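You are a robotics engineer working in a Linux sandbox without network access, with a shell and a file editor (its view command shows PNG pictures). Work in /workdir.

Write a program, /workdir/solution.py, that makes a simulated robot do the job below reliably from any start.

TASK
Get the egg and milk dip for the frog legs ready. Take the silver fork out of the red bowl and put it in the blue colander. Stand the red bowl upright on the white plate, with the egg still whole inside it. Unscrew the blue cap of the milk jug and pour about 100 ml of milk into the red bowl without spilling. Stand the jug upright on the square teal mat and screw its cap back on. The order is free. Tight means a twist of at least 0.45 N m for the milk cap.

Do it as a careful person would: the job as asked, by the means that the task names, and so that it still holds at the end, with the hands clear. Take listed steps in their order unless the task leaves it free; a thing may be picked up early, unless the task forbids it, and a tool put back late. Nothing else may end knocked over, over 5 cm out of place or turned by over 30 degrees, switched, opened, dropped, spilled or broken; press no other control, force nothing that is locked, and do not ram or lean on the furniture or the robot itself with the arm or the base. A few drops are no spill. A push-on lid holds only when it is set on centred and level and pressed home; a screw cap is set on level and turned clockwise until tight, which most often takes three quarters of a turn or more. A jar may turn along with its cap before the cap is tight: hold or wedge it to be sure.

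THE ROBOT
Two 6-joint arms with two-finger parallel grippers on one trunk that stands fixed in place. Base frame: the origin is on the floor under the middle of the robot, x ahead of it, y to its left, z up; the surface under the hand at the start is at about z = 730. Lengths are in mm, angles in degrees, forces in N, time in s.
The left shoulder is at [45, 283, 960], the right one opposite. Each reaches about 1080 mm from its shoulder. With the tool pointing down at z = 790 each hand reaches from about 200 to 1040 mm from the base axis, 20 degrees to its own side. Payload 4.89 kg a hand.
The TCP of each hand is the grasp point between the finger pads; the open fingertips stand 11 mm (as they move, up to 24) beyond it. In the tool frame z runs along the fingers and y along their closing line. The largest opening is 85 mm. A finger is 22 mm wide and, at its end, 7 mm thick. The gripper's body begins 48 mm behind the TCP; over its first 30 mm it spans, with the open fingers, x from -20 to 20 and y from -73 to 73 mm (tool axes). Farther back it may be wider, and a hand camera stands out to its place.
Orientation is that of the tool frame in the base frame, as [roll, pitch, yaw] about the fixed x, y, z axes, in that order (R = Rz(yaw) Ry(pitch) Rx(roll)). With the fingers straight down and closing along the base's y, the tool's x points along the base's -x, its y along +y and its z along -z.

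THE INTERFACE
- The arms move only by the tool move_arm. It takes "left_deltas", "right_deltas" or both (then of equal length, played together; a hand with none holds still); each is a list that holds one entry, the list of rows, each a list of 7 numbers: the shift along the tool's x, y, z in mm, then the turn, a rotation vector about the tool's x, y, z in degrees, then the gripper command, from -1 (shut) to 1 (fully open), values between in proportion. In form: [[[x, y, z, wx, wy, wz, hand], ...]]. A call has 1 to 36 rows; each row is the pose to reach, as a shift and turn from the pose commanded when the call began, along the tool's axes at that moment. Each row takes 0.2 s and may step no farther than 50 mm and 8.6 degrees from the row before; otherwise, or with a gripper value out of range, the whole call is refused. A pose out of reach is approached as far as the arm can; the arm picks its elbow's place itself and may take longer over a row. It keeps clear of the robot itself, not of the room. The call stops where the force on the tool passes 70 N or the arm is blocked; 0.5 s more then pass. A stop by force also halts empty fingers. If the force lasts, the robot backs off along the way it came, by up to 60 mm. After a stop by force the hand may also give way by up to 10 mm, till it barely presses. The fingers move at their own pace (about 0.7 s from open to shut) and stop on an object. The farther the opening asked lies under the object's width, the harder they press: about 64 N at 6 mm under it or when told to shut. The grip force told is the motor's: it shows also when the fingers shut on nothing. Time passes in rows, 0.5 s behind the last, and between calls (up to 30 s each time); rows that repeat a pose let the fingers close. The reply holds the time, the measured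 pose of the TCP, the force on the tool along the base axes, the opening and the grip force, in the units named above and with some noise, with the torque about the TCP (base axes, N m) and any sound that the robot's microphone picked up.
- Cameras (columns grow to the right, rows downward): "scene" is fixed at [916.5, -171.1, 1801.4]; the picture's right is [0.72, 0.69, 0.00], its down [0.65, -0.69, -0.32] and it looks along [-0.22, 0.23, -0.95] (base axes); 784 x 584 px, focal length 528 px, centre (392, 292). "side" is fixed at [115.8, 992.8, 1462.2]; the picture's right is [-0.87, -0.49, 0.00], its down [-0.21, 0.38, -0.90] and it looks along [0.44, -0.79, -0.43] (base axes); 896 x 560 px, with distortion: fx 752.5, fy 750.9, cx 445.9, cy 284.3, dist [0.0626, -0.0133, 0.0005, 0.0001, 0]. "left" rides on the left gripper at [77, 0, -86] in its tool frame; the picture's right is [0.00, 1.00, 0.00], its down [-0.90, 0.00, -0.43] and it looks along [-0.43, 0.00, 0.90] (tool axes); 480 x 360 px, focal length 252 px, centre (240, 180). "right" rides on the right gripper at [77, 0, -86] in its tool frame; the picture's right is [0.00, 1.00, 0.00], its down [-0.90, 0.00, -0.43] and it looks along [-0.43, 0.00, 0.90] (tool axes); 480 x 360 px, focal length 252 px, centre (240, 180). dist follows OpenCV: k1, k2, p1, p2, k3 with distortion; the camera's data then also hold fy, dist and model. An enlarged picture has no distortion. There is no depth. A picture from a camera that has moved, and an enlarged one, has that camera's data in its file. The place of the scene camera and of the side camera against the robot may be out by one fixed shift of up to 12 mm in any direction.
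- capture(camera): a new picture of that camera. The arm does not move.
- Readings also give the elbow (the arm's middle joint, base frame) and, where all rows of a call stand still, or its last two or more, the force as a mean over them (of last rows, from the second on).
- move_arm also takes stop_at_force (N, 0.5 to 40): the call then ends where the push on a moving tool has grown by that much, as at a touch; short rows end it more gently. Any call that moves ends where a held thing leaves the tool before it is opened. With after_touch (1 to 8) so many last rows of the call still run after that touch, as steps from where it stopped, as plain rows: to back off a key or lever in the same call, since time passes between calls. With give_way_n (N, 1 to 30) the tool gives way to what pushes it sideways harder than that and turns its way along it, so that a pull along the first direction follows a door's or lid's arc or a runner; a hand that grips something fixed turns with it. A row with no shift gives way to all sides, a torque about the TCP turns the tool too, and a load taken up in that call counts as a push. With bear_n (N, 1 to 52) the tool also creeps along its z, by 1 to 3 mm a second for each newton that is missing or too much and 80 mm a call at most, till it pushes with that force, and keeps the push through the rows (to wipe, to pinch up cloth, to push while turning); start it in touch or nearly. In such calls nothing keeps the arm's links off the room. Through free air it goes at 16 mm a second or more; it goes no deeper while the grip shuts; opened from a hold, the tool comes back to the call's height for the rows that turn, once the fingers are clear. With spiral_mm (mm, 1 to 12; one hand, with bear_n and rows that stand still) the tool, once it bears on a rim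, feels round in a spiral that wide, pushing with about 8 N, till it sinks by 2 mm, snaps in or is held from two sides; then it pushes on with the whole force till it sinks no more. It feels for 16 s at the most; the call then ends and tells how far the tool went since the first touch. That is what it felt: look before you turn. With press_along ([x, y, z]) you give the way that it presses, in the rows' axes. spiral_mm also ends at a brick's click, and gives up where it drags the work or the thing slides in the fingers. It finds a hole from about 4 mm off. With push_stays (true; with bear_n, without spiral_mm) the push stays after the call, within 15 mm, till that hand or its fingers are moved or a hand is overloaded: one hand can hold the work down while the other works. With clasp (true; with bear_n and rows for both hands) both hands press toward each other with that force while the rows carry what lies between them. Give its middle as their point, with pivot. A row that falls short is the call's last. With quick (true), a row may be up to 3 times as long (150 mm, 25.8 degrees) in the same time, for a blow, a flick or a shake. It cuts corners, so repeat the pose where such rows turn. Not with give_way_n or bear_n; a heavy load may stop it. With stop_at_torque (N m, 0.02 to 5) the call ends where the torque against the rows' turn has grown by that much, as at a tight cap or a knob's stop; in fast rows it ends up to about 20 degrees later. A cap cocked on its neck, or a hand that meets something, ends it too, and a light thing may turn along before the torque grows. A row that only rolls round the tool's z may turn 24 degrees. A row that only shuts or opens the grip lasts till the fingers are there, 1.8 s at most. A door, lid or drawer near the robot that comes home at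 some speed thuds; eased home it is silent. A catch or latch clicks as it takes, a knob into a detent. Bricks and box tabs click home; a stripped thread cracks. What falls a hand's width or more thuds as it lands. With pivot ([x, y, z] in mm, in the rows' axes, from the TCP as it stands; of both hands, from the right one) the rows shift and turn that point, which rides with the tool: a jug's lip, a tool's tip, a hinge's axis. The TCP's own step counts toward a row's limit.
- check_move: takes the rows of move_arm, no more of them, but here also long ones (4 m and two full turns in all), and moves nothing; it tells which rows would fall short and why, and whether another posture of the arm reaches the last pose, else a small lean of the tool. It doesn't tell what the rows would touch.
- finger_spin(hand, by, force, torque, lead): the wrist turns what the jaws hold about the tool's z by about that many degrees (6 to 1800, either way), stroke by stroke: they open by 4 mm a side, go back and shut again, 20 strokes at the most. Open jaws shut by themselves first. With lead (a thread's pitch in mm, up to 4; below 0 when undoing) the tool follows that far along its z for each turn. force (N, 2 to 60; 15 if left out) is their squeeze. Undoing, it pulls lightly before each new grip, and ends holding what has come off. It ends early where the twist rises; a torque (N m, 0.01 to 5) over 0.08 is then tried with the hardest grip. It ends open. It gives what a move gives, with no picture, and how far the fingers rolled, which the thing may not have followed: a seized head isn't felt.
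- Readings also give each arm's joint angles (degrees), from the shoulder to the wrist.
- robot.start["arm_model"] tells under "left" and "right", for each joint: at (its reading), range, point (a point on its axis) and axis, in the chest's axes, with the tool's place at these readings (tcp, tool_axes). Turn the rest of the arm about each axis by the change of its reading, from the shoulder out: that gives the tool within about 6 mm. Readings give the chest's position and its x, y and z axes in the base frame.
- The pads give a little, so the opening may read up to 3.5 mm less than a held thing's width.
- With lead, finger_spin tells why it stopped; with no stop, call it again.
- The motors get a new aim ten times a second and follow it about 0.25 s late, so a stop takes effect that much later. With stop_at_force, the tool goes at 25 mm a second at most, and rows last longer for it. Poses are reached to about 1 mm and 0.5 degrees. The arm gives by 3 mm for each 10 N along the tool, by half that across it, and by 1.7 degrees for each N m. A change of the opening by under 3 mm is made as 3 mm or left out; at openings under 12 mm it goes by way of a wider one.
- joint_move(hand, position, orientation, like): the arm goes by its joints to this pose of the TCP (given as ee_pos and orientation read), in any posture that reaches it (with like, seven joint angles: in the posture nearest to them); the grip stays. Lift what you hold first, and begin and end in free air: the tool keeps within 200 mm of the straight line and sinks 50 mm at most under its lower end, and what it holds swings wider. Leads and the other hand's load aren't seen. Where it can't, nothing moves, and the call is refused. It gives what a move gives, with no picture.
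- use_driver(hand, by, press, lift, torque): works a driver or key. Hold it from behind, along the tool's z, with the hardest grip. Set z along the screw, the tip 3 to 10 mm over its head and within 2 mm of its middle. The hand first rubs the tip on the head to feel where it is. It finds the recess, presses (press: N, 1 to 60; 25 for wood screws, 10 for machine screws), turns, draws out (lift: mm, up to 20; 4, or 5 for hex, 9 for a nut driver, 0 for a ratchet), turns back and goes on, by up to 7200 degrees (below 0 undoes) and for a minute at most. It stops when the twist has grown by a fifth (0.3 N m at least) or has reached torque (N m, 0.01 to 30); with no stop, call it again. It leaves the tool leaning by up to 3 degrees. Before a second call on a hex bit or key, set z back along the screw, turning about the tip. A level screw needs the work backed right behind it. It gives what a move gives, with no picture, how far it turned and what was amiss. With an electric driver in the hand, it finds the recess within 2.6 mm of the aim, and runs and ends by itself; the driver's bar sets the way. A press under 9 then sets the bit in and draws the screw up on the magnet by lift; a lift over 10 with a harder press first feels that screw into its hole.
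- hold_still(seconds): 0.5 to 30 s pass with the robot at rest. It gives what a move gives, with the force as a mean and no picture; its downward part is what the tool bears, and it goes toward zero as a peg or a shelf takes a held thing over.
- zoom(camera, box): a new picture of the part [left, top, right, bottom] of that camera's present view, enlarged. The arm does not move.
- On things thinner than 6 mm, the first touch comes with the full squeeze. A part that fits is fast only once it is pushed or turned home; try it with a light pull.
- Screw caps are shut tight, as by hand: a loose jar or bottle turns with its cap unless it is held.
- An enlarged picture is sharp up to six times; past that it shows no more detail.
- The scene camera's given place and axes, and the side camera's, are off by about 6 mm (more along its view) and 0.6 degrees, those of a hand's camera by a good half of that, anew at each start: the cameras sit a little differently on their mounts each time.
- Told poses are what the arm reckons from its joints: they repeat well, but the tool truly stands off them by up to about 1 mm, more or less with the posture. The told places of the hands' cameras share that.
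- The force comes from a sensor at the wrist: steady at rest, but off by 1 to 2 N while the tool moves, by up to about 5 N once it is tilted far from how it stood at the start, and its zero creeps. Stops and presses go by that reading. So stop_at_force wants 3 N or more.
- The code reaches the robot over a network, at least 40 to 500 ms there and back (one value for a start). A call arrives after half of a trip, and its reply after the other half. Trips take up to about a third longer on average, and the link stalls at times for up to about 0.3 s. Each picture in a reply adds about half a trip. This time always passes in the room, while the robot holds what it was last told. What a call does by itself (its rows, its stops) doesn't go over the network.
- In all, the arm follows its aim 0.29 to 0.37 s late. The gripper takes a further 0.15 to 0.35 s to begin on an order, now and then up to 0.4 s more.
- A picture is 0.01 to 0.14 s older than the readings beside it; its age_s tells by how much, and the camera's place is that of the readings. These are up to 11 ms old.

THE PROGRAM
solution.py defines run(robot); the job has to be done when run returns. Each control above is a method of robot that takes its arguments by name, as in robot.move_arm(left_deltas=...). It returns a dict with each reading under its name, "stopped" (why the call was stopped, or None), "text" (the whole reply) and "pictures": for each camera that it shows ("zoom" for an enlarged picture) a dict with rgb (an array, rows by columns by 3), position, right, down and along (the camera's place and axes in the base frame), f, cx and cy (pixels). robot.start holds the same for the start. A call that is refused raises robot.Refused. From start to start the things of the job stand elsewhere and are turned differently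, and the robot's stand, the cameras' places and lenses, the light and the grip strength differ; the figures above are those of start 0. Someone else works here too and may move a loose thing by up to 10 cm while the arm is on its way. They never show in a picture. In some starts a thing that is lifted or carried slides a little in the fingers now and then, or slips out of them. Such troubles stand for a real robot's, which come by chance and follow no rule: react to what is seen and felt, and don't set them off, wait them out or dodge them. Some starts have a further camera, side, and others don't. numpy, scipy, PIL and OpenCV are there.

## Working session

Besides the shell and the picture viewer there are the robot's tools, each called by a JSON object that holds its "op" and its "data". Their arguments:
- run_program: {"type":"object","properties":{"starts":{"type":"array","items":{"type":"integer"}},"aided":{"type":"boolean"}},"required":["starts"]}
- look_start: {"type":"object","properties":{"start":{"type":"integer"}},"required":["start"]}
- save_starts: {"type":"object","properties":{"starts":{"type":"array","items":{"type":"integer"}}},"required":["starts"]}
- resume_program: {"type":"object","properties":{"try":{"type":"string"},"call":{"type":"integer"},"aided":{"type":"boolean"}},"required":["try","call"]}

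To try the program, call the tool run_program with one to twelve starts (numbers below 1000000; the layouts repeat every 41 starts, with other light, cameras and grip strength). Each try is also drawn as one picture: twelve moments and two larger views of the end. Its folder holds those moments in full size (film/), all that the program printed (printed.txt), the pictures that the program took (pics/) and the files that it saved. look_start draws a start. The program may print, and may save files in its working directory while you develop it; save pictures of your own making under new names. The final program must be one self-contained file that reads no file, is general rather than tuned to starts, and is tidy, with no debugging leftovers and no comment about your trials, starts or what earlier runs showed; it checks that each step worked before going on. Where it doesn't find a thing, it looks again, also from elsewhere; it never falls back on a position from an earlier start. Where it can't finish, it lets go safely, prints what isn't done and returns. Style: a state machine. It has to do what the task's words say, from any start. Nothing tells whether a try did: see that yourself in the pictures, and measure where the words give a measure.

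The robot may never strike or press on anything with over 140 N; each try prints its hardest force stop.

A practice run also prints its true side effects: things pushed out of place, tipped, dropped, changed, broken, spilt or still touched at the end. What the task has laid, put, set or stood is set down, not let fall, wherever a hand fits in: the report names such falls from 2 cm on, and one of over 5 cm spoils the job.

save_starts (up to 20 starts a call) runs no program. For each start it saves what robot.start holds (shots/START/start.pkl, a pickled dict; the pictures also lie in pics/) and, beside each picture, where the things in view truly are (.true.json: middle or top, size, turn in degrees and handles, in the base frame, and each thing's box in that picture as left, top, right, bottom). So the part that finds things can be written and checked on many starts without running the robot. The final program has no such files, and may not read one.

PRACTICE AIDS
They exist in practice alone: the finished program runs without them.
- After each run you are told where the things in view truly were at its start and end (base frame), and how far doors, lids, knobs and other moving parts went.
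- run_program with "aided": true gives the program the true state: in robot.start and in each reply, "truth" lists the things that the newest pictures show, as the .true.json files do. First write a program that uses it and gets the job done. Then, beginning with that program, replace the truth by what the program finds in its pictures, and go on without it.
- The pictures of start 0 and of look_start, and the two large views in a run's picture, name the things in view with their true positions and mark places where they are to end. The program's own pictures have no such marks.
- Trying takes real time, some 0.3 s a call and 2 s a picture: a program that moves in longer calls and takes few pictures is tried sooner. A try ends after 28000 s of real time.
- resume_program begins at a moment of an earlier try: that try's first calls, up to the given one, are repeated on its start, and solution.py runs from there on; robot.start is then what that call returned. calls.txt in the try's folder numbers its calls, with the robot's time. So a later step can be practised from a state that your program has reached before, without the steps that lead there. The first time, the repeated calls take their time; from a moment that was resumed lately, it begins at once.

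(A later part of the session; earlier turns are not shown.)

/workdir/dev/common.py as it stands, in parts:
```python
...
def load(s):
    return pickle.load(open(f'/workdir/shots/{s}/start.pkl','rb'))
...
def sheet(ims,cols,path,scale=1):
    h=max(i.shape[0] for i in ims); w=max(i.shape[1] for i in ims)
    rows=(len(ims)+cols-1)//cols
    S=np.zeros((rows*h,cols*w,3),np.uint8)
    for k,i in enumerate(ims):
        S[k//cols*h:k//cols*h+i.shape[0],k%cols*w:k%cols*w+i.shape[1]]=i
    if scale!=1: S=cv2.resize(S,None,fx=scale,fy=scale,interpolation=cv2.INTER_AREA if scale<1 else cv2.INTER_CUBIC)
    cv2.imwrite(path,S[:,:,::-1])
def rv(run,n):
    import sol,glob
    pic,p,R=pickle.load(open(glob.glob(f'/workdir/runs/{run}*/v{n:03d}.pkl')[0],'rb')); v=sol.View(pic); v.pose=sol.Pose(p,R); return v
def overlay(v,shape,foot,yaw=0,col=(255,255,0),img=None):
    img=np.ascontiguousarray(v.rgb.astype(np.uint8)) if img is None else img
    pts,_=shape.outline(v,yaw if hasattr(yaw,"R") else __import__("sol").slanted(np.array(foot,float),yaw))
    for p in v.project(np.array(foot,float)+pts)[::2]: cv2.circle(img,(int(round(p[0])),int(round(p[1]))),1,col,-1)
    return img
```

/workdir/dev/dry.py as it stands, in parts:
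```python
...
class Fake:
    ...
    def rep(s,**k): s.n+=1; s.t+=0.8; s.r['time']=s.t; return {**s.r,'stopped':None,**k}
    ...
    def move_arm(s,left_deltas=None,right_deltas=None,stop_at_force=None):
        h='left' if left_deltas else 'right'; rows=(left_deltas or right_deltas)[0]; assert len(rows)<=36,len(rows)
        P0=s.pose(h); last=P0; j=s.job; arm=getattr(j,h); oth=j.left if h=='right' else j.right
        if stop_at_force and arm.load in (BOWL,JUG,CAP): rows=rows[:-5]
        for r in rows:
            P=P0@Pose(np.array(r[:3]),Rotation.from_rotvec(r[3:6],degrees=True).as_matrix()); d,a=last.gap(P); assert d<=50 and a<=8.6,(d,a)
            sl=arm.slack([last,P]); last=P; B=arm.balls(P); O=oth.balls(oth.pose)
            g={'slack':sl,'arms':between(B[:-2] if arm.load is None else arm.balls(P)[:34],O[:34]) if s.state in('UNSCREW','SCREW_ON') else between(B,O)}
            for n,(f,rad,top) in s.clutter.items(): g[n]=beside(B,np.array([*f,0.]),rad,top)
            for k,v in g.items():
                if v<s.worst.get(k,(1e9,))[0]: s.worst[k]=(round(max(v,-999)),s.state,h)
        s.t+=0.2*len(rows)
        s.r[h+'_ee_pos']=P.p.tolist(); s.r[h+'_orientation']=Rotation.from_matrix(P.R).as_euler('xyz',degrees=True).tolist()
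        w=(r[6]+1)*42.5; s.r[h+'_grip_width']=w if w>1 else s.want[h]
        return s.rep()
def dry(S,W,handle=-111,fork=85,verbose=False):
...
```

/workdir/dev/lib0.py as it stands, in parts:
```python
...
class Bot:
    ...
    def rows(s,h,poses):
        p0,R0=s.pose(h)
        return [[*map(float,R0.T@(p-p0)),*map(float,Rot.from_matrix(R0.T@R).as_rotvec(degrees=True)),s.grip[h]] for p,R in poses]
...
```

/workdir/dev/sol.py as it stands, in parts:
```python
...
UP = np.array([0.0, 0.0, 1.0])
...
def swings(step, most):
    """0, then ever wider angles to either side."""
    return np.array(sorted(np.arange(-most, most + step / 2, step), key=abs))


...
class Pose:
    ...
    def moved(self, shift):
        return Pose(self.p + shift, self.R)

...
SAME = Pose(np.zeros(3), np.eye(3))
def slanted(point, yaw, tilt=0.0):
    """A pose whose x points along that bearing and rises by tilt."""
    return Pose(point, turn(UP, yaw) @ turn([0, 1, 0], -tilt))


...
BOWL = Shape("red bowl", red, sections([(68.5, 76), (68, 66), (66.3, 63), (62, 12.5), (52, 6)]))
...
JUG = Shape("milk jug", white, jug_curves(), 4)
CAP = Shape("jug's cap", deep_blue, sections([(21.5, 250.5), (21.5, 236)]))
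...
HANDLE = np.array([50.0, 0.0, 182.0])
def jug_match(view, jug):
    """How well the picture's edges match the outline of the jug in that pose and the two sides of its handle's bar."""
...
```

{"op": "run_program", "data": {"starts": [29,30,31,32,33,34,35,36,37,38,39,40]}}

```text
start 29: the program ran to its end; ended at 552 s after 254 calls; force stops 0; side effects: none; picture: runs/024_start29/film.png
truly, at the start (base frame, mm): fork middle [895.0, -295.0, 877.0], turned 85.0 degrees; colander middle [870.0, -9.0, 780.0], turned -90.0 degrees; red bowl middle [907.0, -320.0, 861.0], turned -90.0 degrees; dinner plate middle [461.0, -125.0, 742.0], turned 149.0 degrees; milk jug middle [906.0, 182.0, 854.0], turned -66.0 degrees; silicone trivet middle [491.0, 210.0, 732.0], turned -176.0 degrees; dial middle [560.0, 350.0, 778.0], turned to 0.0 degrees (shut 0.0, open 355.0)
truly, at the end (base frame, mm): fork middle [864.0, -8.0, 761.0], turned -166.0 degrees; colander middle [870.0, -9.0, 780.0], turned -90.0 degrees; red bowl middle [461.0, -124.0, 775.0], turned -92.0 degrees; dinner plate middle [461.0, -125.0, 742.0], turned 149.0 degrees; milk jug middle [492.0, 206.0, 858.0], turned -93.0 degrees; silicone trivet middle [491.0, 210.0, 732.0], turned -176.0 degrees; milk cap middle [492.0, 206.0, 977.0], turned 174.0 degrees; tongs middle [335.0, -465.0, 745.0], turned -90.0 degrees; hot plate plug middle [550.0, -712.0, 812.0], turned -180.0 degrees
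truly, parts that move: dial turns from 0 (shut) to 355 (open) degrees: 0 at the start, 0 to 0 on the way, 0 at the end; kitchen scale tare button slides from 0 (shut) to 2 (open) mm: -0 at the start, -0 to -0 on the way, -0 at the end; heat knob turns from 0 (shut) to 240 (open) degrees: 0 at the start, 0 to 0 on the way, 0 at the end
Poured about 102 ml.
The dip is ready.

start 30: the program ran to its end; ended at 541 s after 254 calls; force stops 0; side effects: none; picture: runs/024_start30/film.png
truly, at the start (base frame, mm): fork middle [844.0, -245.0, 877.0], turned 85.0 degrees; colander middle [820.0, 41.0, 780.0], turned -90.0 degrees; red bowl middle [857.0, -270.0, 861.0], turned -90.0 degrees; dinner plate middle [357.0, -121.0, 742.0], turned 32.0 degrees; milk jug middle [856.0, 232.0, 854.0], turned -66.0 degrees; silicone trivet middle [522.0, 253.0, 732.0], turned 73.0 degrees; dial middle [510.0, 400.0, 778.0], turned to 0.0 degrees (shut 0.0, open 355.0); milk cap middle [856.0, 232.0, 973.0], turned -66.0 degrees; kitchen timer middle [510.0, 400.0, 747.0], turned -90.0 degrees
truly, at the end (base frame, mm): fork middle [810.0, 39.0, 763.0], turned -166.0 degrees; colander middle [820.0, 40.0, 780.0], turned -89.0 degrees; red bowl middle [357.0, -121.0, 775.0], turned -89.0 degrees; dinner plate middle [357.0, -121.0, 742.0], turned 32.0 degrees; milk jug middle [522.0, 252.0, 858.0], turned -92.0 degrees; silicone trivet middle [521.0, 253.0, 732.0], turned 73.0 degrees; milk cap middle [522.0, 252.0, 977.0], turned -179.0 degrees; hot plate plug middle [500.0, -662.0, 812.0], turned 180.0 degrees; dial middle [510.0, 400.0, 778.0], turned to 0.0 degrees (shut 0.0, open 355.0); kitchen scale tare button middle [484.0, 515.0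, 749.0], slid to -0.0 (shut 0.0, open 2.0); tongs middle [285.0, -415.0, 745.0], turned -90.0 degrees
truly, parts that move: dial turns from 0 (shut) to 355 (open) degrees: 0 at the start, 0 to 0 on the way, 0 at the end; kitchen scale tare button slides from 0 (shut) to 2 (open) mm: -0 at the start, -0 to -0 on the way, -0 at the end; heat knob turns from 0 (shut) to 240 (open) degrees: 0 at the start, 0 to 0 on the way, 0 at the end
Poured about 98 ml.
The dip is ready.

start 31: the program ran to its end; ended at 634 s after 261 calls; force stops 0; side effects: none; picture: runs/024_start31/film.png
truly, at the start (base frame, mm): fork middle [844.0, -245.0, 877.0], turned 85.0 degrees; colander middle [820.0, 41.0, 780.0], turned -90.0 degrees; red bowl middle [857.0, -270.0, 861.0], turned -90.0 degrees; dinner plate middle [420.0, -103.0, 742.0], turned -2.0 degrees; milk jug middle [856.0, 232.0, 854.0], turned -66.0 degrees; silicone trivet middle [478.0, 237.0, 732.0], turned 15.0 degrees; milk cap middle [856.0, 232.0, 973.0], turned -66.0 degrees
truly, at the end (base frame, mm): fork middle [810.0, 40.0, 762.0], turned -165.0 degrees; colander middle [817.0, 40.0, 780.0], turned -89.0 degrees; red bowl middle [420.0, -104.0, 775.0], turned -89.0 degrees; dinner plate middle [420.0, -103.0, 742.0], turned -2.0 degrees; milk jug middle [481.0, 236.0, 858.0], turned -92.0 degrees; silicone trivet middle [477.0, 238.0, 732.0], turned 15.0 degrees; milk cap middle [481.0, 236.0, 977.0], turned 180.0 degrees; hot plate plug middle [500.0, -662.0, 812.0], turned 180.0 degrees; dial middle [510.0, 400.0, 778.0], turned to 0.0 degrees (shut 0.0, open 355.0); kitchen scale tare button middle [484.0, 515.0, 749.0], slid to -0.0 (shut 0.0, open 2.0); tongs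 middle [285.0, -415.0, 745.0], turned -90.0 degrees
truly, parts that move: dial turns from 0 (shut) to 355 (open) degrees: 0 at the start, 0 to 0 on the way, 0 at the end; kitchen scale tare button slides from 0 (shut) to 2 (open) mm: -0 at the start, -0 to -0 on the way, -0 at the end; heat knob turns from 0 (shut) to 240 (open) degrees: 0 at the start, 0 to 0 on the way, 0 at the end
Poured about 102 ml.
SCREW_ON: the cap didn't go over the jug's neck
The dip is ready.

start 32: the program ran to its end; ended at 540 s after 242 calls; force stops 0; side effects: none; picture: runs/024_start32/film.png
truly, at the start (base frame, mm): fork middle [944.0, -345.0, 877.0], turned 85.0 degrees; colander middle [920.0, -59.0, 780.0], turned -90.0 degrees; red bowl middle [957.0, -370.0, 861.0], turned -90.0 degrees; dinner plate middle [517.0, -192.0, 742.0], turned 153.0 degrees; milk jug middle [956.0, 132.0, 854.0], turned -66.0 degrees; silicone trivet middle [423.0, 81.0, 732.0], turned -175.0 degrees; heat knob middle [685.0, -540.0, 772.0], turned to 0.0 degrees (shut 0.0, open 240.0)
truly, at the end (base frame, mm): fork middle [915.0, -59.0, 762.0], turned -165.0 degrees; colander middle [919.0, -59.0, 780.0], turned -90.0 degrees; red bowl middle [517.0, -190.0, 775.0], turned -92.0 degrees; dinner plate middle [517.0, -192.0, 742.0], turned 153.0 degrees; milk jug middle [420.0, 76.0, 858.0], turned -79.0 degrees; silicone trivet middle [423.0, 81.0, 732.0], turned -175.0 degrees; tongs middle [385.0, -515.0, 745.0], turned -90.0 degrees
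truly, parts that move: heat knob turns from 0 (shut) to 240 (open) degrees: 0 at the start, 0 to 0 on the way, 0 at the end; dial turns from 0 (shut) to 355 (open) degrees: 0 at the start, 0 to 0 on the way, 0 at the end; kitchen scale tare button slides from 0 (shut) to 2 (open) mm: -0 at the start, -0 to -0 on the way, -0 at the end
Poured about 100 ml.
The dip is ready.

start 33: the program ran to its end; ended at 503 s after 251 calls; force stops 0; side effects: none; picture: runs/024_start33/film.png
truly, at the start (base frame, mm): fork middle [845.0, -245.0, 877.0], turned 85.0 degrees; colander middle [820.0, 41.0, 780.0], turned -90.0 degrees; red bowl middle [857.0, -270.0, 861.0], turned -90.0 degrees; dinner plate middle [433.0, -5.0, 742.0], turned -3.0 degrees; milk jug middle [856.0, 232.0, 854.0], turned -66.0 degrees; silicone trivet middle [683.0, 275.0, 732.0], turned -173.0 degrees
truly, at the end (base frame, mm): fork middle [813.0, 42.0, 762.0], turned -164.0 degrees; colander middle [820.0, 40.0, 780.0], turned -89.0 degrees; red bowl middle [433.0, -3.0, 775.0], turned -89.0 degrees; dinner plate middle [433.0, -5.0, 742.0], turned -3.0 degrees; milk jug middle [680.0, 269.0, 858.0], turned -100.0 degrees; silicone trivet middle [683.0, 276.0, 732.0], turned -173.0 degrees; hot plate plug middle [500.0, -662.0, 812.0], turned -180.0 degrees; dial middle [510.0, 400.0, 778.0], turned to 0.0 degrees (shut 0.0, open 355.0); kitchen scale tare button middle [484.0, 515.0, 749.0], slid to -0.0 (shut 0.0, open 2.0); tongs middle [285.0, -415.0, 745.0], turned -90.0 degrees; milk cap middle [680.0, 269.0, 977.0], turned 166.0 degrees
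truly, parts that move: dial turns from 0 (shut) to 355 (open) degrees: 0 at the start, 0 to 0 on the way, 0 at the end; kitchen scale tare button slides from 0 (shut) to 2 (open) mm: -0 at the start, -0 to -0 on the way, -0 at the end; heat knob turns from 0 (shut) to 240 (open) degrees: 0 at the start, 0 to 0 on the way, 0 at the end
Poured about 94 ml.
The dip is ready.

start 34: the program ran to its end; ended at 565 s after 274 calls; force stops 0; side effects: none; picture: runs/024_start34/film.png
truly, at the start (base frame, mm): fork middle [844.0, -245.0, 877.0], turned 85.0 degrees; colander middle [820.0, 41.0, 780.0], turned -90.0 degrees; red bowl middle [857.0, -270.0, 861.0], turned -90.0 degrees; dinner plate middle [474.0, -305.0, 742.0], turned -88.0 degrees; milk jug middle [856.0, 232.0, 854.0], turned -66.0 degrees; silicone trivet middle [432.0, 128.0, 732.0], turned -93.0 degrees; milk cap middle [856.0, 232.0, 973.0], turned -66.0 degrees; dial middle [510.0, 400.0, 778.0], turned to 0.0 degrees (shut 0.0, open 355.0); heat knob middle [585.0, -440.0, 772.0], turned to 0.0 degrees (shut 0.0, open 240.0)
truly, at the end (base frame, mm): fork middle [812.0, 42.0, 761.0], turned -165.0 degrees; colander middle [818.0, 41.0, 780.0], turned -88.0 degrees; red bowl middle [474.0, -305.0, 775.0], turned -89.0 degrees; dinner plate middle [474.0, -305.0, 742.0], turned -88.0 degrees; milk jug middle [437.0, 124.0, 858.0], turned -81.0 degrees; silicone trivet middle [432.0, 128.0, 732.0], turned -93.0 degrees; hot plate plug middle [500.0, -662.0, 812.0], turned 180.0 degrees; dial middle [510.0, 400.0, 778.0], turned to 0.0 degrees (shut 0.0, open 355.0); kitchen scale tare button middle [484.0, 515.0, 749.0], slid to -0.0 (shut 0.0, open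 2.0); milk cap middle [437.0, 124.0, 977.0], turned -166.0 degrees; tongs middle [285.0, -415.0, 745.0], turned -90.0 degrees
truly, parts that move: dial turns from 0 (shut) to 355 (open) degrees: 0 at the start, 0 to 0 on the way, 0 at the end; heat knob turns from 0 (shut) to 240 (open) degrees: 0 at the start, 0 to 0 on the way, 0 at the end; kitchen scale tare button slides from 0 (shut) to 2 (open) mm: -0 at the start, -0 to -0 on the way, -0 at the end
TAKE_BOWL: the red bowl slipped out of the fingers
Poured about 110 ml.
The dip is ready.

start 35: the program ran to its end; ended at 556 s after 257 calls; force stops 0; side effects: none; picture: runs/024_start35/film.png
truly, at the start (base frame, mm): fork middle [895.0, -195.0, 877.0], turned 85.0 degrees; colander middle [870.0, 91.0, 780.0], turned -90.0 degrees; red bowl middle [907.0, -220.0, 861.0], turned -90.0 degrees; dinner plate middle [447.0, 18.0, 742.0], turned 73.0 degrees; milk jug middle [906.0, 282.0, 854.0], turned -66.0 degrees; silicone trivet middle [439.0, 230.0, 732.0], turned 175.0 degrees; milk cap middle [906.0, 282.0, 973.0], turned -66.0 degrees; dial middle [560.0, 450.0, 778.0], turned to 0.0 degrees (shut 0.0, open 355.0); standing whisk middle [765.0, 584.0, 851.0], turned -90.0 degrees; paper towel roll middle [887.0, 527.0, 880.0], turned -90.0 degrees; kitchen timer middle [560.0, 450.0, 747.0], turned -90.0 degrees
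truly, at the end (base frame, mm): fork middle [857.0, 89.0, 763.0], turned -166.0 degrees; colander middle [869.0, 90.0, 780.0], turned -90.0 degrees; red bowl middle [447.0, 19.0, 775.0], turned -87.0 degrees; dinner plate middle [447.0, 18.0, 742.0], turned 73.0 degrees; milk jug middle [442.0, 226.0, 858.0], turned -77.0 degrees; silicone trivet middle [439.0, 230.0, 732.0], turned 175.0 degrees; milk cap middle [442.0, 226.0, 977.0], turned -158.0 degrees; hot plate plug middle [550.0, -612.0, 812.0], turned -180.0 degrees; dial middle [560.0, 450.0, 778.0], turned to 0.0 degrees (shut 0.0, open 355.0)
truly, parts that move: dial turns from 0 (shut) to 355 (open) degrees: 0 at the start, 0 to 0 on the way, 0 at the end; kitchen scale tare button slides from 0 (shut) to 2 (open) mm: -0 at the start, -0 to -0 on the way, -0 at the end; heat knob turns from 0 (shut) to 240 (open) degrees: 0 at the start, 0 to 0 on the way, 0 at the end
POUR: the milk jug slipped out of the fingers
Poured about 96 ml.
The dip is ready.

start 36: the program ran to its end; ended at 497 s after 249 calls; force stops 0; side effects: none; picture: runs/024_start36/film.png
truly, at the start (base frame, mm): fork middle [945.0, -345.0, 877.0], turned 85.0 degrees; colander middle [920.0, -59.0, 780.0], turned -90.0 degrees; red bowl middle [957.0, -370.0, 861.0], turned -90.0 degrees; dinner plate middle [569.0, -243.0, 742.0], turned -170.0 degrees; milk jug middle [956.0, 132.0, 854.0], turned -66.0 degrees; silicone trivet middle [605.0, 19.0, 732.0], turned -105.0 degrees
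truly, at the end (base frame, mm): fork middle [913.0, -58.0, 763.0], turned -166.0 degrees; colander middle [919.0, -60.0, 780.0], turned -89.0 degrees; red bowl middle [569.0, -243.0, 775.0], turned -93.0 degrees; dinner plate middle [569.0, -243.0, 742.0], turned -170.0 degrees; milk jug middle [605.0, 12.0, 858.0], turned -109.0 degrees; silicone trivet middle [605.0, 18.0, 732.0], turned -105.0 degrees; tongs middle [385.0, -515.0, 745.0], turned -90.0 degrees
truly, parts that move: dial turns from 0 (shut) to 355 (open) degrees: 0 at the start, 0 to 0 on the way, 0 at the end; kitchen scale tare button slides from 0 (shut) to 2 (open) mm: -0 at the start, -0 to -0 on the way, -0 at the end; heat knob turns from 0 (shut) to 240 (open) degrees: 0 at the start, 0 to 0 on the way, 0 at the end
Poured about 94 ml.
The dip is ready.

start 37: the program ran to its end; ended at 536 s after 259 calls; force stops 0; side effects: none; picture: runs/024_start37/film.png
truly, at the start (base frame, mm): fork middle [944.0, -145.0, 877.0], turned 85.0 degrees; colander middle [920.0, 141.0, 780.0], turned -90.0 degrees; red bowl middle [957.0, -170.0, 861.0], turned -90.0 degrees; dinner plate middle [464.0, 26.0, 742.0], turned 91.0 degrees; milk jug middle [956.0, 332.0, 854.0], turned -66.0 degrees; silicone trivet middle [636.0, 340.0, 732.0], turned 49.0 degrees
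truly, at the end (base frame, mm): fork middle [913.0, 142.0, 761.0], turned -165.0 degrees; colander middle [919.0, 141.0, 780.0], turned -90.0 degrees; red bowl middle [463.0, 27.0, 775.0], turned -88.0 degrees; dinner plate middle [464.0, 26.0, 742.0], turned 91.0 degrees; milk jug middle [634.0, 335.0, 858.0], turned -94.0 degrees; silicone trivet middle [636.0, 340.0, 732.0], turned 49.0 degrees; milk cap middle [634.0, 335.0, 977.0], turned 176.0 degrees; hot plate plug middle [600.0, -562.0, 812.0], turned 180.0 degrees
truly, parts that move: dial turns from 0 (shut) to 355 (open) degrees: 0 at the start, 0 to 0 on the way, 0 at the end; kitchen scale tare button slides from 0 (shut) to 2 (open) mm: -0 at the start, -0 to -0 on the way, -0 at the end; heat knob turns from 0 (shut) to 240 (open) degrees: 0 at the start, 0 to 0 on the way, 0 at the end
Poured about 106 ml.
The dip is ready.

start 38: the program ran to its end; ended at 501 s after 254 calls; force stops 0; side effects: none; picture: runs/024_start38/film.png
truly, at the start (base frame, mm): fork middle [895.0, -195.0, 877.0], turned 85.0 degrees; colander middle [870.0, 91.0, 780.0], turned -90.0 degrees; red bowl middle [907.0, -220.0, 861.0], turned -90.0 degrees; dinner plate middle [497.0, -92.0, 742.0], turned 167.0 degrees; milk jug middle [906.0, 282.0, 854.0], turned -66.0 degrees; silicone trivet middle [360.0, 182.0, 732.0], turned 135.0 degrees
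truly, at the end (base frame, mm): fork middle [863.0, 93.0, 762.0], turned -166.0 degrees; colander middle [868.0, 90.0, 780.0], turned -89.0 degrees; red bowl middle [497.0, -91.0, 775.0], turned -86.0 degrees; dinner plate middle [497.0, -92.0, 742.0], turned 167.0 degrees; milk jug middle [363.0, 181.0, 858.0], turned -73.0 degrees; silicone trivet middle [360.0, 182.0, 732.0], turned 135.0 degrees; milk cap middle [363.0, 181.0, 977.0], turned -165.0 degrees; hot plate plug middle [550.0, -612.0, 812.0], turned -180.0 degrees; dial middle [560.0, 450.0, 778.0], turned to 0.0 degrees (shut 0.0, open 355.0)
truly, parts that move: dial turns from 0 (shut) to 355 (open) degrees: 0 at the start, 0 to 0 on the way, 0 at the end; kitchen scale tare button slides from 0 (shut) to 2 (open) mm: -0 at the start, -0 to -0 on the way, -0 at the end; heat knob turns from 0 (shut) to 240 (open) degrees: 0 at the start, 0 to 0 on the way, 0 at the end
Poured about 100 ml.
The dip is ready.

start 39: the program ran to its end; ended at 530 s after 255 calls; force stops 0; side effects: none; picture: runs/024_start39/film.png
truly, at the start (base frame, mm): fork middle [845.0, -245.0, 877.0], turned 85.0 degrees; colander middle [820.0, 41.0, 780.0], turned -90.0 degrees; red bowl middle [857.0, -270.0, 861.0], turned -90.0 degrees; dinner plate middle [364.0, -51.0, 742.0], turned -66.0 degrees; milk jug middle [856.0, 232.0, 854.0], turned -66.0 degrees; silicone trivet middle [633.0, 339.0, 732.0], turned -75.0 degrees; milk cap middle [856.0, 232.0, 973.0], turned -66.0 degrees; dial middle [510.0, 400.0, 778.0], turned to 0.0 degrees (shut 0.0, open 355.0); kitchen timer middle [510.0, 400.0, 747.0], turned -90.0 degrees; standing whisk middle [715.0, 534.0, 851.0],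 turned -90.0 degrees; paper towel roll middle [837.0, 477.0, 880.0], turned -90.0 degrees; kitchen scale tare button middle [484.0, 515.0, 749.0], slid to -0.0 (shut 0.0, open 2.0)
truly, at the end (base frame, mm): fork middle [815.0, 40.0, 762.0], turned -166.0 degrees; colander middle [818.0, 39.0, 780.0], turned -88.0 degrees; red bowl middle [364.0, -50.0, 775.0], turned -69.0 degrees; dinner plate middle [364.0, -51.0, 742.0], turned -66.0 degrees; milk jug middle [634.0, 334.0, 858.0], turned -93.0 degrees; silicone trivet middle [633.0, 338.0, 732.0], turned -75.0 degrees; milk cap middle [634.0, 334.0, 977.0], turned 168.0 degrees; hot plate plug middle [500.0, -662.0, 812.0], turned -180.0 degrees; dial middle [510.0, 400.0, 778.0], turned to 0.0 degrees (shut 0.0, open 355.0); kitchen scale tare button middle [484.0, 515.0, 749.0], slid to -0.0 (shut 0.0, open 2.0); tongs middle [285.0, -415.0, 745.0], turned -90.0 degrees
truly, parts that move: dial turns from 0 (shut) to 355 (open) degrees: 0 at the start, 0 to 0 on the way, 0 at the end; kitchen scale tare button slides from 0 (shut) to 2 (open) mm: -0 at the start, -0 to -0 on the way, -0 at the end; heat knob turns from 0 (shut) to 240 (open) degrees: 0 at the start, 0 to 0 on the way, 0 at the end
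Poured about 94 ml.
The dip is ready.

start 40: the program ran to its end; ended at 554 s after 286 calls; force stops 0; side effects: none; picture: runs/024_start40/film.png
truly, at the start (base frame, mm): fork middle [844.0, -295.0, 877.0], turned 85.0 degrees; colander middle [820.0, -9.0, 780.0], turned -90.0 degrees; red bowl middle [857.0, -320.0, 861.0], turned -90.0 degrees; dinner plate middle [422.0, -125.0, 742.0], turned 61.0 degrees; milk jug middle [856.0, 182.0, 854.0], turned -66.0 degrees; silicone trivet middle [495.0, 213.0, 732.0], turned 157.0 degrees; dial middle [510.0, 350.0, 778.0], turned to 0.0 degrees (shut 0.0, open 355.0); milk cap middle [856.0, 182.0, 973.0], turned -66.0 degrees; kitchen timer middle [510.0, 350.0, 747.0], turned -90.0 degrees; standing whisk middle [715.0, 484.0, 851.0], turned -90.0 degrees
truly, at the end (base frame, mm): fork middle [814.0, -10.0, 761.0], turned -165.0 degrees; colander middle [819.0, -10.0, 780.0], turned -89.0 degrees; red bowl middle [422.0, -124.0, 775.0], turned -92.0 degrees; dinner plate middle [422.0, -125.0, 742.0], turned 61.0 degrees; milk jug middle [495.0, 206.0, 858.0], turned -96.0 degrees; silicone trivet middle [495.0, 213.0, 732.0], turned 157.0 degrees; milk cap middle [495.0, 206.0, 977.0], turned 175.0 degrees; hot plate plug middle [500.0, -712.0, 812.0], turned 180.0 degrees; tongs middle [285.0, -465.0, 745.0], turned -90.0 degrees; kitchen scale tare button middle [484.0, 465.0, 749.0], slid to -0.0 (shut 0.0, open 2.0)
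truly, parts that move: dial turns from 0 (shut) to 355 (open) degrees: 0 at the start, 0 to 0 on the way, 0 at the end; kitchen scale tare button slides from 0 (shut) to 2 (open) mm: -0 at the start, -0 to -0 on the way, -0 at the end; heat knob turns from 0 (shut) to 240 (open) degrees: 0 at the start, 0 to 0 on the way, 0 at the end
Poured about 102 ml.
RETURN_JUG: the jug doesn't stand on the middle of the mat
The dip is ready.
```

```bash
cd /workdir/dev; sed -i "s/        return s.rep()\ndef dry/X/" dry.py; python3 - <<'E'
s=open('dry.py').read()
s=s.replace("rows=rows[:-5]","rows=rows[:-11]").replace("""s.want[h]
        return s.rep()""","""s.want[h]
        return s.rep(stopped='touch' if stop_at_force and arm.load in (BOWL,JUG,CAP) else None)""")
open('dry.py','w').write(s)
E
n=$(grep -n "regard<screw_on" ../runs/024_start31/log.txt | cut -d: -f1 | head -1); ./lg 024_start31 $((n-2)) $((n+18)) 300; grep -h "since the first" ../runs/024_*/log.txt | wc -l;  echo; n=$(grep -n "left the tool" ../runs/024_start35/log.txt | cut -d: -f1 | head -1); ./lg 024_start35 $((n-2)) $((n+12)) 200; echo; n=$(grep -n "left the tool" ../runs/024_start34/log.txt | cut -d: -f1 | head -1); ./lg 024_start34 $((n-2)) $((n+1)) 200; tail -8 ../runs/024_start34/milk.txt; echo; grep -n "" ../runs/024_start40/seen.txt | cut -d: -f2- | tail -26 | head -16
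```

```text
233 t541.6 zoom left <glance<_glance2<locate<screw_on
234 t544.8 <follow<travel<screw_on L[480, 242, 1080] w42.5 g50.6 F[0.1, 1.0, 0.4] M[-0.13, 0.02, 0.01]
235 t544.8 zoom left <regard<screw_on
236 t548.3 <lower<screw_on L[479, 242, 1020] w42.5 g50.6 F[0.2, 1.1, 0.3] M[-0.16, 0.03, 0.02]
237 t553.0 <feel<lower<screw_on L[480, 242, 988] w42.5 g49.8 F[-0.6, 1.4, 1.4] M[-0.2, 0.04, 0.03] STOP row 19 (left hand) touch
238 t555.6 <follow<travel<locate<screw_on L[479, 241, 1090] w42.5 g50.2 F[-0.4, 1.0, -1.0] M[-0.13, -0.06, -0.01]
239 t557.9 <follow<travel<locate<screw_on L[539, 235, 1091] w42.5 g49.7 F[-0.7, 0.8, -0.2] M[-0.12, -0.1, 0.02]
240 t557.9 zoom left <glance<_glance2<locate<screw_on
241 t561.0 <follow<travel<screw_on L[480, 241, 1080] w42.5 g49.8 F[0.7, 1.6, 0.0] M[-0.22, 0.11, 0.01]
242 t561.0 zoom left <regard<screw_on
243 t564.7 <lower<screw_on L[480, 241, 1015] w42.5 g49.6 F[-0.1, 1.2, 0.6] M[-0.17, 0.0, 0.01]
244 t569.0 <feel<lower<screw_on L[480, 241, 988] w42.5 g50.0 F[0.5, 1.2, 1.1] M[-0.14, 0.07, 0.02] STOP row 16 (left hand) touch
245 t570.9 <grip<let_go<screw_on L[480, 241, 988] w55.0 g0.1 F[-0.2, 0.4, 0.2] M[-0.06, -0.02, 0.01]
246 t573.0 <screw_on L[479, 241, 995] w55.0 g0.1 F[-0.2, 1.5, -0.3] M[-0.21, -0.03, 0.0]
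247 t604.4 finger_spin  spin<screw_on L[479, 239, 994] w62.4 g0.2 F[0.1, 1.2, -0.1] M[-0.17, 0.01, 0.01] STOP the twist at the wrist rose to the torque asked for fingers rolled=250.0 || fingers rolled: 250.0 || strokes: 4
248 t606.2 <grip<let_go<screw_on L[479, 239, 994] w65.1 g0.0 F[0.0, 1.4, 0.1] M[-0.18, 0.0, 0.01]
249 t608.8 <screw_on L[479, 239, 1064] w65.1 g0.0 F[-0.1, 1.3, -0.6] M[-0.19, -0.02, 0.0]
250 t611.1 <grip<let_go<screw_on R[444, 201, 919] w47.6 g0.0 F[1.2, -0.8, -1.1] M[0.12, 0.01, 0.16]
251 t613.8 <screw_on R[408, 160, 964] w47.6 g0.0 F[1.4, -0.1, -1.8] M[0.1, -0.03, 0.11]
252 t615.9 <follow<travel<locate<screw_on L[479, 239, 1090] w85.0 g0.0 F[-0.4, 1.7, -0.2] M[-0.22, -0.05, 0.0]
253 t619.0 <follow<travel<locate<screw_on L[523, 237, 1109] w85.0 g0.1 F[-0.6, 1.7, -0.4] M[-0.24, -0.09, 0.01]
1

141 t343.2 <follow<travel<pour L[360, 520, 1169] w42.4 g52.2 F[0.1, 0.5, -0.7] M[-0.07, 0.01, 0.01]
142 t343.2 zoom scene zoom<glance<_glance2<was_moved<pour<run
143 t346.2 <carry_jug<pour R[415, 181, 1028] w0.0 g45.3 F[-1.9, -3.2, 0.5] M[0.25, -0.19, -0.02] STOP row 10 (right hand): the held thing left the tool; the commanded pose is now the measured one
144 t348.3 <grip<let_go<recover R[415, 181, 1028] w40.0 g0.1 F[-1.7, -3.3, 0.2] M[0.28, -0.18, 0.0]
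145 t350.8 <recover R[399, 147, 1060] w40.0 g0.1 F[-1.2, -2.9, 0.2] M[0.25, -0.12, 0.04]
146 t352.6 <follow<travel<recover R[399, 147, 1090] w85.3 g0.0 F[-1.4, -3.3, 0.7] M[0.26, -0.11, 0.02]
147 t357.3 <follow<travel<recover R[359, -520, 1170] w85.3 g0.1 F[0.0, -0.1, 0.1] M[0.01, 0.0, 0.01]
148 t357.3 capture scene look<sweep<search<locate<find_jug<hold_jug
149 t361.3 <follow<travel<locate<find_jug<hold_jug L[457, 191, 1094] w42.4 g52.4 F[-0.8, 0.4, -0.6] M[-0.06, -0.1, 0.01]
150 t361.3 zoom left <glance<_glance2<locate<find_jug
151 t361.3 zoom left <find_jug<hold_jug
152 t367.3 <hold_jug R[354, 113, 962] w85.3 g0.0 F[-1.2, -3.5, 0.1] M[0.32, -0.14, 0.15]
153 t367.3 zoom left <glance<_glance2<still_there<hold_jug
154 t369.6 <reach<hold_jug R[361, 123, 954] w47.2 g0.0 F[-1.8, -3.1, 0.1] M[0.27, -0.18, 0.06]
155 t373.0 <feel<reach<hold_jug R[385, 157, 918] w47.2 g0.1 F[-1.6, -3.4, 0.3] M[0.32, -0.14, 0.11]

55 t108.6 <feel<reach<take_bowl R[793, -271, 885] w38.5 g0.0 F[-0.4, 0.5, 0.5] M[-0.04, -0.03, 0.02]
56 t111.0 <grip<take<take_bowl R[793, -271, 885] w5.2 g55.3 F[-0.8, -0.1, 0.6] M[-0.06, 0.27, 0.02]
57 t113.7 <take_bowl R[793, -271, 970] w0.0 g46.5 F[-0.4, 1.0, 0.8] M[-0.11, -0.04, 0.02] STOP row 10 (right hand): the held thing left the tool; the commanded pose is now the measured one
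58 t115.1 <grip<let_go<recover L[360, 520, 1170] w85.0 g0.1 F[-0.3, 0.4, -0.3] M[-0.07, -0.05, 0.02]
419.3 tilt 97.8 level 14.8
420.6 tilt 98.4 level 16.9
422.1 tilt 98.4 level 19.6
429.3 tilt 88.9 level 21.2
433.3 tilt 98.3 level 21.2
434.6 tilt 98.5 level 21.4
435.9 tilt 99.7 level 22.1
443.1 tilt 89.2 level 23.0

132 left jug's cap [494.1, 214.4, 734.8] -> [494.4, 214.3, 734.2] 
140 left jug's mouth [494.4, 214.3, 734.2] -> [491.7, 215.0, 734.0] 
142 scene red bowl [421.9, -123.7, 733.8] -> [422.5, -123.4, 740.9] 
147 left red bowl [421.9, -123.7, 733.8] -> [421.7, -125.1, 735.7] 
148 jug in fingers [4.9 1.5] [ 4.8  0.  -1.2]
149 left red bowl [421.7, -125.1, 735.7] -> [421.5, -124.8, 736.5] 
216 scene teal mat [493.7, 212.7, 730.0] -> [493.7, 213.1, 730.0] 
221 left teal mat [493.7, 212.7, 730.0] -> [493.6, 212.4, 730.0] 
222 jug in fingers [19.8  6. ] [19.3  0.  -4.2]
227 left teal mat [493.6, 212.4, 730.0] -> [493.7, 212.6, 730.0] 
229 left jug's mouth [492.9, 212.5, 734.0] -> [508.8, 228.4, 734.0] MOVED 22
235 left jug's mouth [508.8, 228.4, 734.0] -> [509.0, 228.5, 734.0] 
238 left jug's mouth [509.0, 228.5, 734.0] -> [508.9, 228.5, 734.0] 
243 scene teal mat [493.7, 212.6, 730.0] -> [493.9, 213.4, 730.0] 
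248 left teal mat [493.7, 212.6, 730.0] -> [493.6, 212.3, 730.0] 
249 jug in fingers [0. 0.] [ 0. -0.  0.]
```

```bash
cd /workdir/dev; cat > t36.py <<'E'
import sys,glob,pickle
from common import *
from sol import *
ims=[]
for a in sys.argv[1:]:
    run,k=a.split(':')
    f=sorted(glob.glob(f'/workdir/runs/{run}/jug*.pkl'))[int(k)]
    n=int(f[-7:-4]); p,R=pickle.load(open(f,'rb')); jug=Pose(p,R)
    v=rv(run,n)
    sw=np.arange(-15,15.1,1.5)
    P=[jug @ slanted(HANDLE, 0.0, s) @ SAME.moved(-HANDLE) for s in sw]
    S=np.array([jug_match(v,p) for p in P]); print(a,n,dict(zip(sw.tolist(),S.round(2).tolist())))
    im=overlay(v,JUG,jug.p,jug); b=P[S.argmax()]; im=overlay(v,JUG,b.p,b,(255,0,0),im)
    ims.append(im)
sheet(ims,2,'/workdir/v/out.png',1.5)
E
python3 t36.py 024_start40:1 024_start40:2 023_start24:1 023_start28:1; ./lg 024_start40 216 226; grep -h "fingers" ../runs/024_*/seen.txt | cut -c1-60 | paste - -
```

```text
024_start40:1 222 {-15.0: 0.42, -13.5: 0.42, -12.0: 0.37, -10.5: 0.36, -9.0: 0.38, -7.5: 0.35, -6.0: 0.36, -4.5: 0.33, -3.0: 0.37, -1.5: 0.4, 0.0: 0.44, 1.5: 0.49, 3.0: 0.52, 4.5: 0.52, 6.0: 0.54, 7.5: 0.5, 9.0: 0.51, 10.5: 0.48, 12.0: 0.45, 13.5: 0.45, 15.0: 0.44}
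024_start40:2 249 {-15.0: 0.35, -13.5: 0.37, -12.0: 0.37, -10.5: 0.39, -9.0: 0.43, -7.5: 0.48, -6.0: 0.48, -4.5: 0.51, -3.0: 0.57, -1.5: 0.64, 0.0: 0.83, 1.5: 0.81, 3.0: 0.68, 4.5: 0.57, 6.0: 0.46, 7.5: 0.42, 9.0: 0.38, 10.5: 0.36, 12.0: 0.34, 13.5: 0.32, 15.0: 0.3}
023_start24:1 242 {-15.0: 0.41, -13.5: 0.43, -12.0: 0.46, -10.5: 0.45, -9.0: 0.47, -7.5: 0.49, -6.0: 0.48, -4.5: 0.49, -3.0: 0.46, -1.5: 0.45, 0.0: 0.46, 1.5: 0.43, 3.0: 0.42, 4.5: 0.43, 6.0: 0.44, 7.5: 0.44, 9.0: 0.42, 10.5: 0.41, 12.0: 0.42, 13.5: 0.43, 15.0: 0.45}
023_start28:1 232 {-15.0: 0.45, -13.5: 0.47, -12.0: 0.49, -10.5: 0.5, -9.0: 0.53, -7.5: 0.6, -6.0: 0.77, -4.5: 0.71, -3.0: 0.65, -1.5: 0.58, 0.0: 0.56, 1.5: 0.51, 3.0: 0.46, 4.5: 0.42, 6.0: 0.41, 7.5: 0.43, 9.0: 0.43, 10.5: 0.43, 12.0: 0.43, 13.5: 0.39, 15.0: 0.37}
216 t398.0 zoom scene zoom<glance<_glance2<was_moved<return_jug<run
217 t400.8 <carry_jug<return_jug R[340, -201, 1045] w15.6 g52.2 F[0.3, 0.1, -1.7] M[0.13, -0.1, -0.02]
218 t406.2 <follow<carry_jug<return_jug R[457, 173, 1039] w15.6 g51.7 F[-2.1, -0.6, -2.4] M[-0.06, -0.13, -0.15]
219 t408.8 <return_jug R[456, 175, 964] w15.6 g51.9 F[-2.1, 0.2, -2.3] M[-0.1, -0.1, -0.18]
220 t411.8 <follow<travel<mat_under<return_jug L[336, 238, 1094] w42.4 g49.8 F[0.8, -0.7, 0.6] M[0.11, 0.14, 0.01]
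221 t411.8 zoom left <glance<_glance2<mat_under<return_jug
222 t411.8 capture left look<regard_jug<return_jug
223 t414.3 <lower<set_jug_down<return_jug R[456, 174, 946] w15.6 g51.1 F[-1.9, 0.3, -2.2] M[-0.17, -0.02, -0.2]
224 t416.1 <feel<lower<set_jug_down<return_jug R[456, 174, 938] w15.6 g52.3 F[-2.3, 0.6, -2.1] M[-0.15, -0.09, -0.26] STOP row 7 (right hand) touch
225 t417.9 <grip<let_go<set_jug_down<return_jug R[456, 173, 938] w46.8 g0.2 F[-2.3, 0.1, -1.1] M[0.05, -0.25, -0.24]
226 t420.3 <set_jug_down<return_jug R[414, 132, 975] w46.8 g0.2 F[-2.2, 0.1, -0.5] M[-0.01, -0.18, -0.24]
148 jug in fingers [0. 0.] [0. 0. 0.]	216 jug in fingers [0. 0.] [0. 0. 0.]
147 jug in fingers [0. 0.] [0. 0. 0.]	217 jug in fingers [24.7  7.5] [-23.3  -0.    8.1]
148 jug in fingers [19.8  6. ] [19.3  0.  -4.2]	216 jug in fingers [0. 0.] [0. 0. 0.]
148 jug in fingers [0. 0.] [ 0. -0.  0.]	204 jug in fingers [4.9 1.5] [-4.7  0.   1.4]
148 jug in fingers [0. 0.] [0. 0. 0.]	212 jug in fingers [4.9 1.5] [-4.7 -0.   1.4]
164 jug in fingers [0. 0.] [0. 0. 0.]	236 jug in fingers [24.7  7.5] [-23.3   0.    8.1]
164 jug in fingers [0. 0.] [0. 0. 0.]	220 jug in fingers [0. 0.] [0. 0. 0.]
148 jug in fingers [0. 0.] [0. 0. 0.]	212 jug in fingers [0. 0.] [0. 0. 0.]
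152 jug in fingers [0. 0.] [0. 0. 0.]	220 jug in fingers [4.9 1.5] [-4.7  0.   1.4]
148 jug in fingers [0. 0.] [0. 0. 0.]	216 jug in fingers [0. 0.] [ 0.  0. -0.]
147 jug in fingers [4.9 1.5] [-4.7 -0.   1.4]	216 jug in fingers [14.8  4.5] [-14.1   0.    4.5]
148 jug in fingers [4.9 1.5] [ 4.8  0.  -1.2]	222 jug in fingers [19.8  6. ] [19.3  0.  -4.2]
249 jug in fingers [0. 0.] [ 0. -0.  0.]	
```

View /workdir/v/out.png

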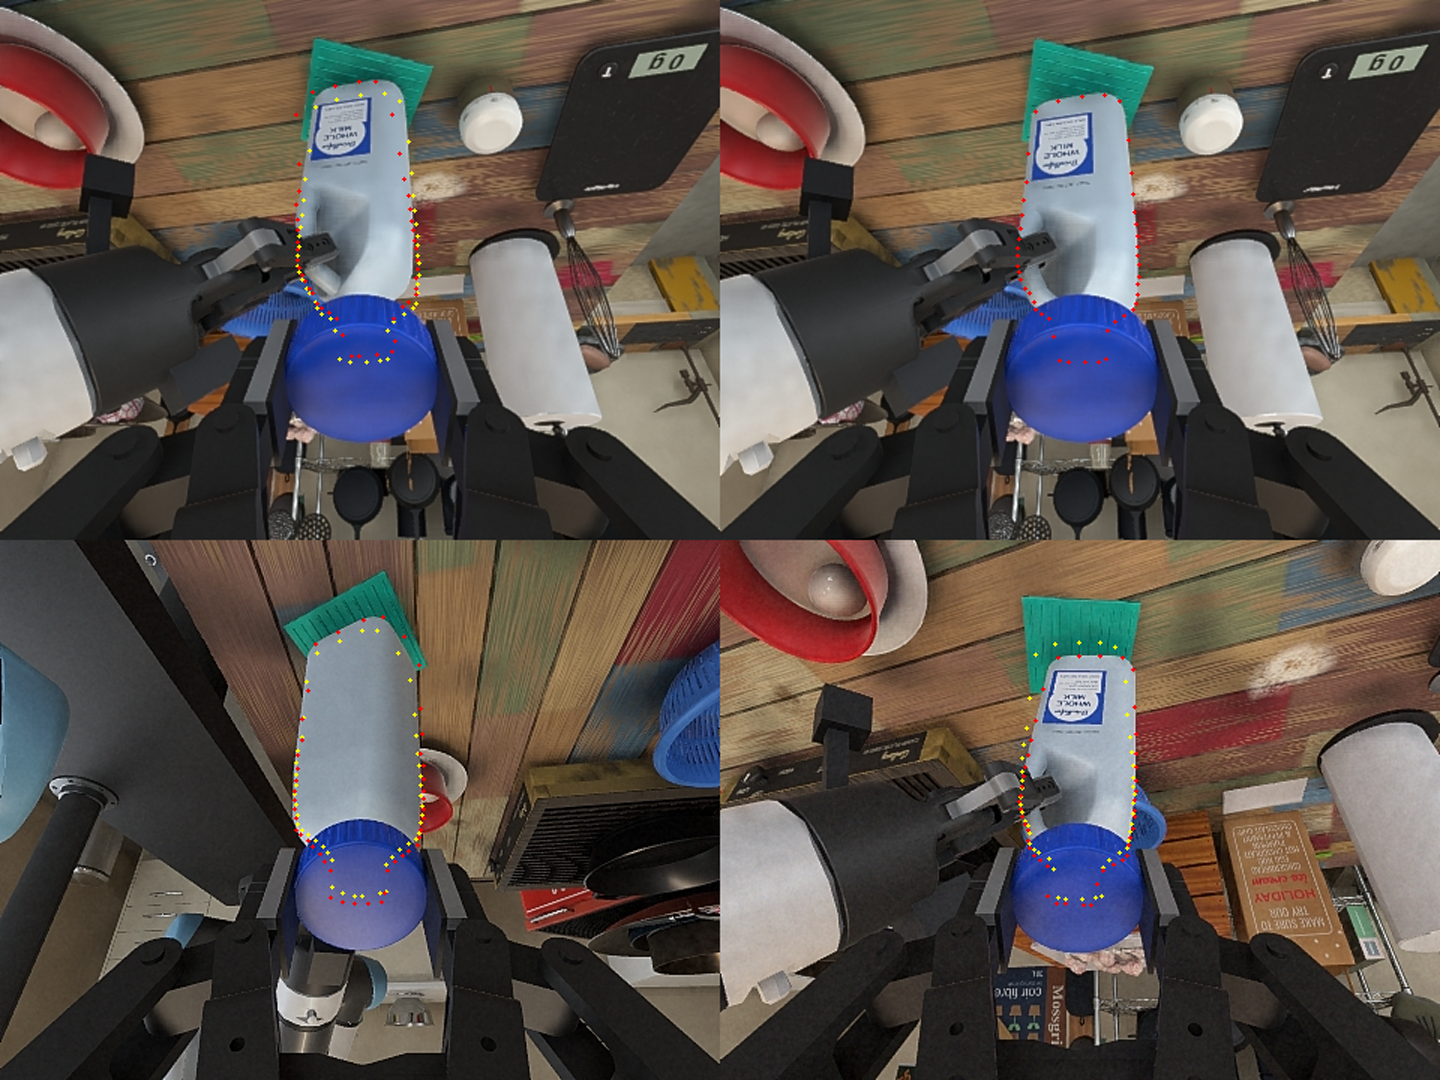

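```bash
cd /workdir/dev; cat > t37.py <<'E'
import sys,glob,pickle,time
from common import *
from sol import *
for run in [os.path.basename(p) for p in sorted(glob.glob(f'/workdir/runs/{sys.argv[1]}_*'))]:
    L=open(f'/workdir/runs/{run}/log.txt').read().split('\n')
    for f in sorted(glob.glob(f'/workdir/runs/{run}/jug*.pkl')):
        n=int(f[-7:-4]); p,R=pickle.load(open(f,'rb')); jug=Pose(p,R)
        v=rv(run,n); t0=time.time()
        C=[(s,d) for s in swings(1.5,24) for d in range(0,29,4)]
        S=np.array([jug_match(v,jug @ slanted(HANDLE, 0.0, s) @ SAME.moved(-HANDLE-d*UP)) for s,d in C]); C=np.array(C)
        T=S-0.002*np.abs(C).sum(1); b=C[T.argmax()]
        far=(abs(C[:,0]-b[0])>4)|(abs(C[:,1]-b[1])>9)
        t=[l for l in L[n:n+3] if 'feel<lower' in l]
        print(run,n,'best',b,'score %.2f (%.2f) margin %.2f'%(S[T.argmax()],S[0],T.max()-T[far].max()), t[0].split('p[')[1][:14] if t else '', '%.1fs'%(time.time()-t0))
E
python3 t37.py 024
```

```text
024_start29 148 best [0. 8.] score 0.51 (0.46) margin 0.09  0.4s
024_start29 216 best [0. 0.] score 0.56 (0.56) margin 0.04 451, 172, 919] 0.4s
024_start30 147 best [ 0. 12.] score 0.60 (0.50) margin 0.05  0.5s
024_start30 217 best [-7.5  0. ] score 0.71 (0.42) margin 0.05 484, 215, 920] 0.4s
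024_start31 148 best [ 6. 12.] score 0.64 (0.34) margin 0.08  0.4s
024_start31 216 best [0. 0.] score 0.72 (0.72) margin 0.03 441, 197, 922] 0.4s
024_start32 148 best [0. 4.] score 0.51 (0.49) margin 0.07  0.4s
024_start32 204 best [-1.5  0. ] score 0.72 (0.70) margin 0.14 393, 38, 921]  0.4s
024_start33 148 best [0. 8.] score 0.53 (0.48) margin 0.06  0.4s
024_start33 212 best [-1.5  0. ] score 0.70 (0.66) margin 0.03 641, 241, 920] 0.4s
024_start34 164 best [-1.5  4. ] score 0.49 (0.46) margin 0.06  0.4s
024_start34 236 best [-7.5  0. ] score 0.78 (0.43) margin 0.13 404, 82, 923]  0.4s
024_start35 164 best [0. 4.] score 0.46 (0.42) margin 0.08  0.4s
024_start35 220 best [0. 0.] score 0.78 (0.78) margin 0.19 415, 182, 918] 0.4s
024_start36 148 best [0. 4.] score 0.52 (0.51) margin 0.05  0.4s
024_start36 212 best [0. 0.] score 0.76 (0.76) margin 0.07 558, -8, 919]  0.4s
024_start37 152 best [0. 8.] score 0.53 (0.47) margin 0.07  0.4s
024_start37 220 best [-1.5  8. ] score 0.72 (0.68) margin 0.12 597, 303, 921] 0.4s
024_start38 148 best [0. 8.] score 0.56 (0.49) margin 0.05  0.3s
024_start38 216 best [0. 4.] score 0.62 (0.56) margin 0.13 339, 134, 920] 0.3s
024_start39 147 best [-3.  4.] score 0.70 (0.53) margin 0.02  0.4s
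024_start39 216 best [-4.5  0. ] score 0.72 (0.49) margin 0.06 593, 301, 920] 0.4s
024_start40 148 best [ 1.5 20. ] score 0.50 (0.29) margin 0.04  0.4s
024_start40 222 best [ 3. 24.] score 0.73 (0.44) margin 0.00 456, 174, 938] 0.4s
024_start40 249 best [0. 0.] score 0.83 (0.83) margin 0.15 456, 174, 918] 0.4s
```

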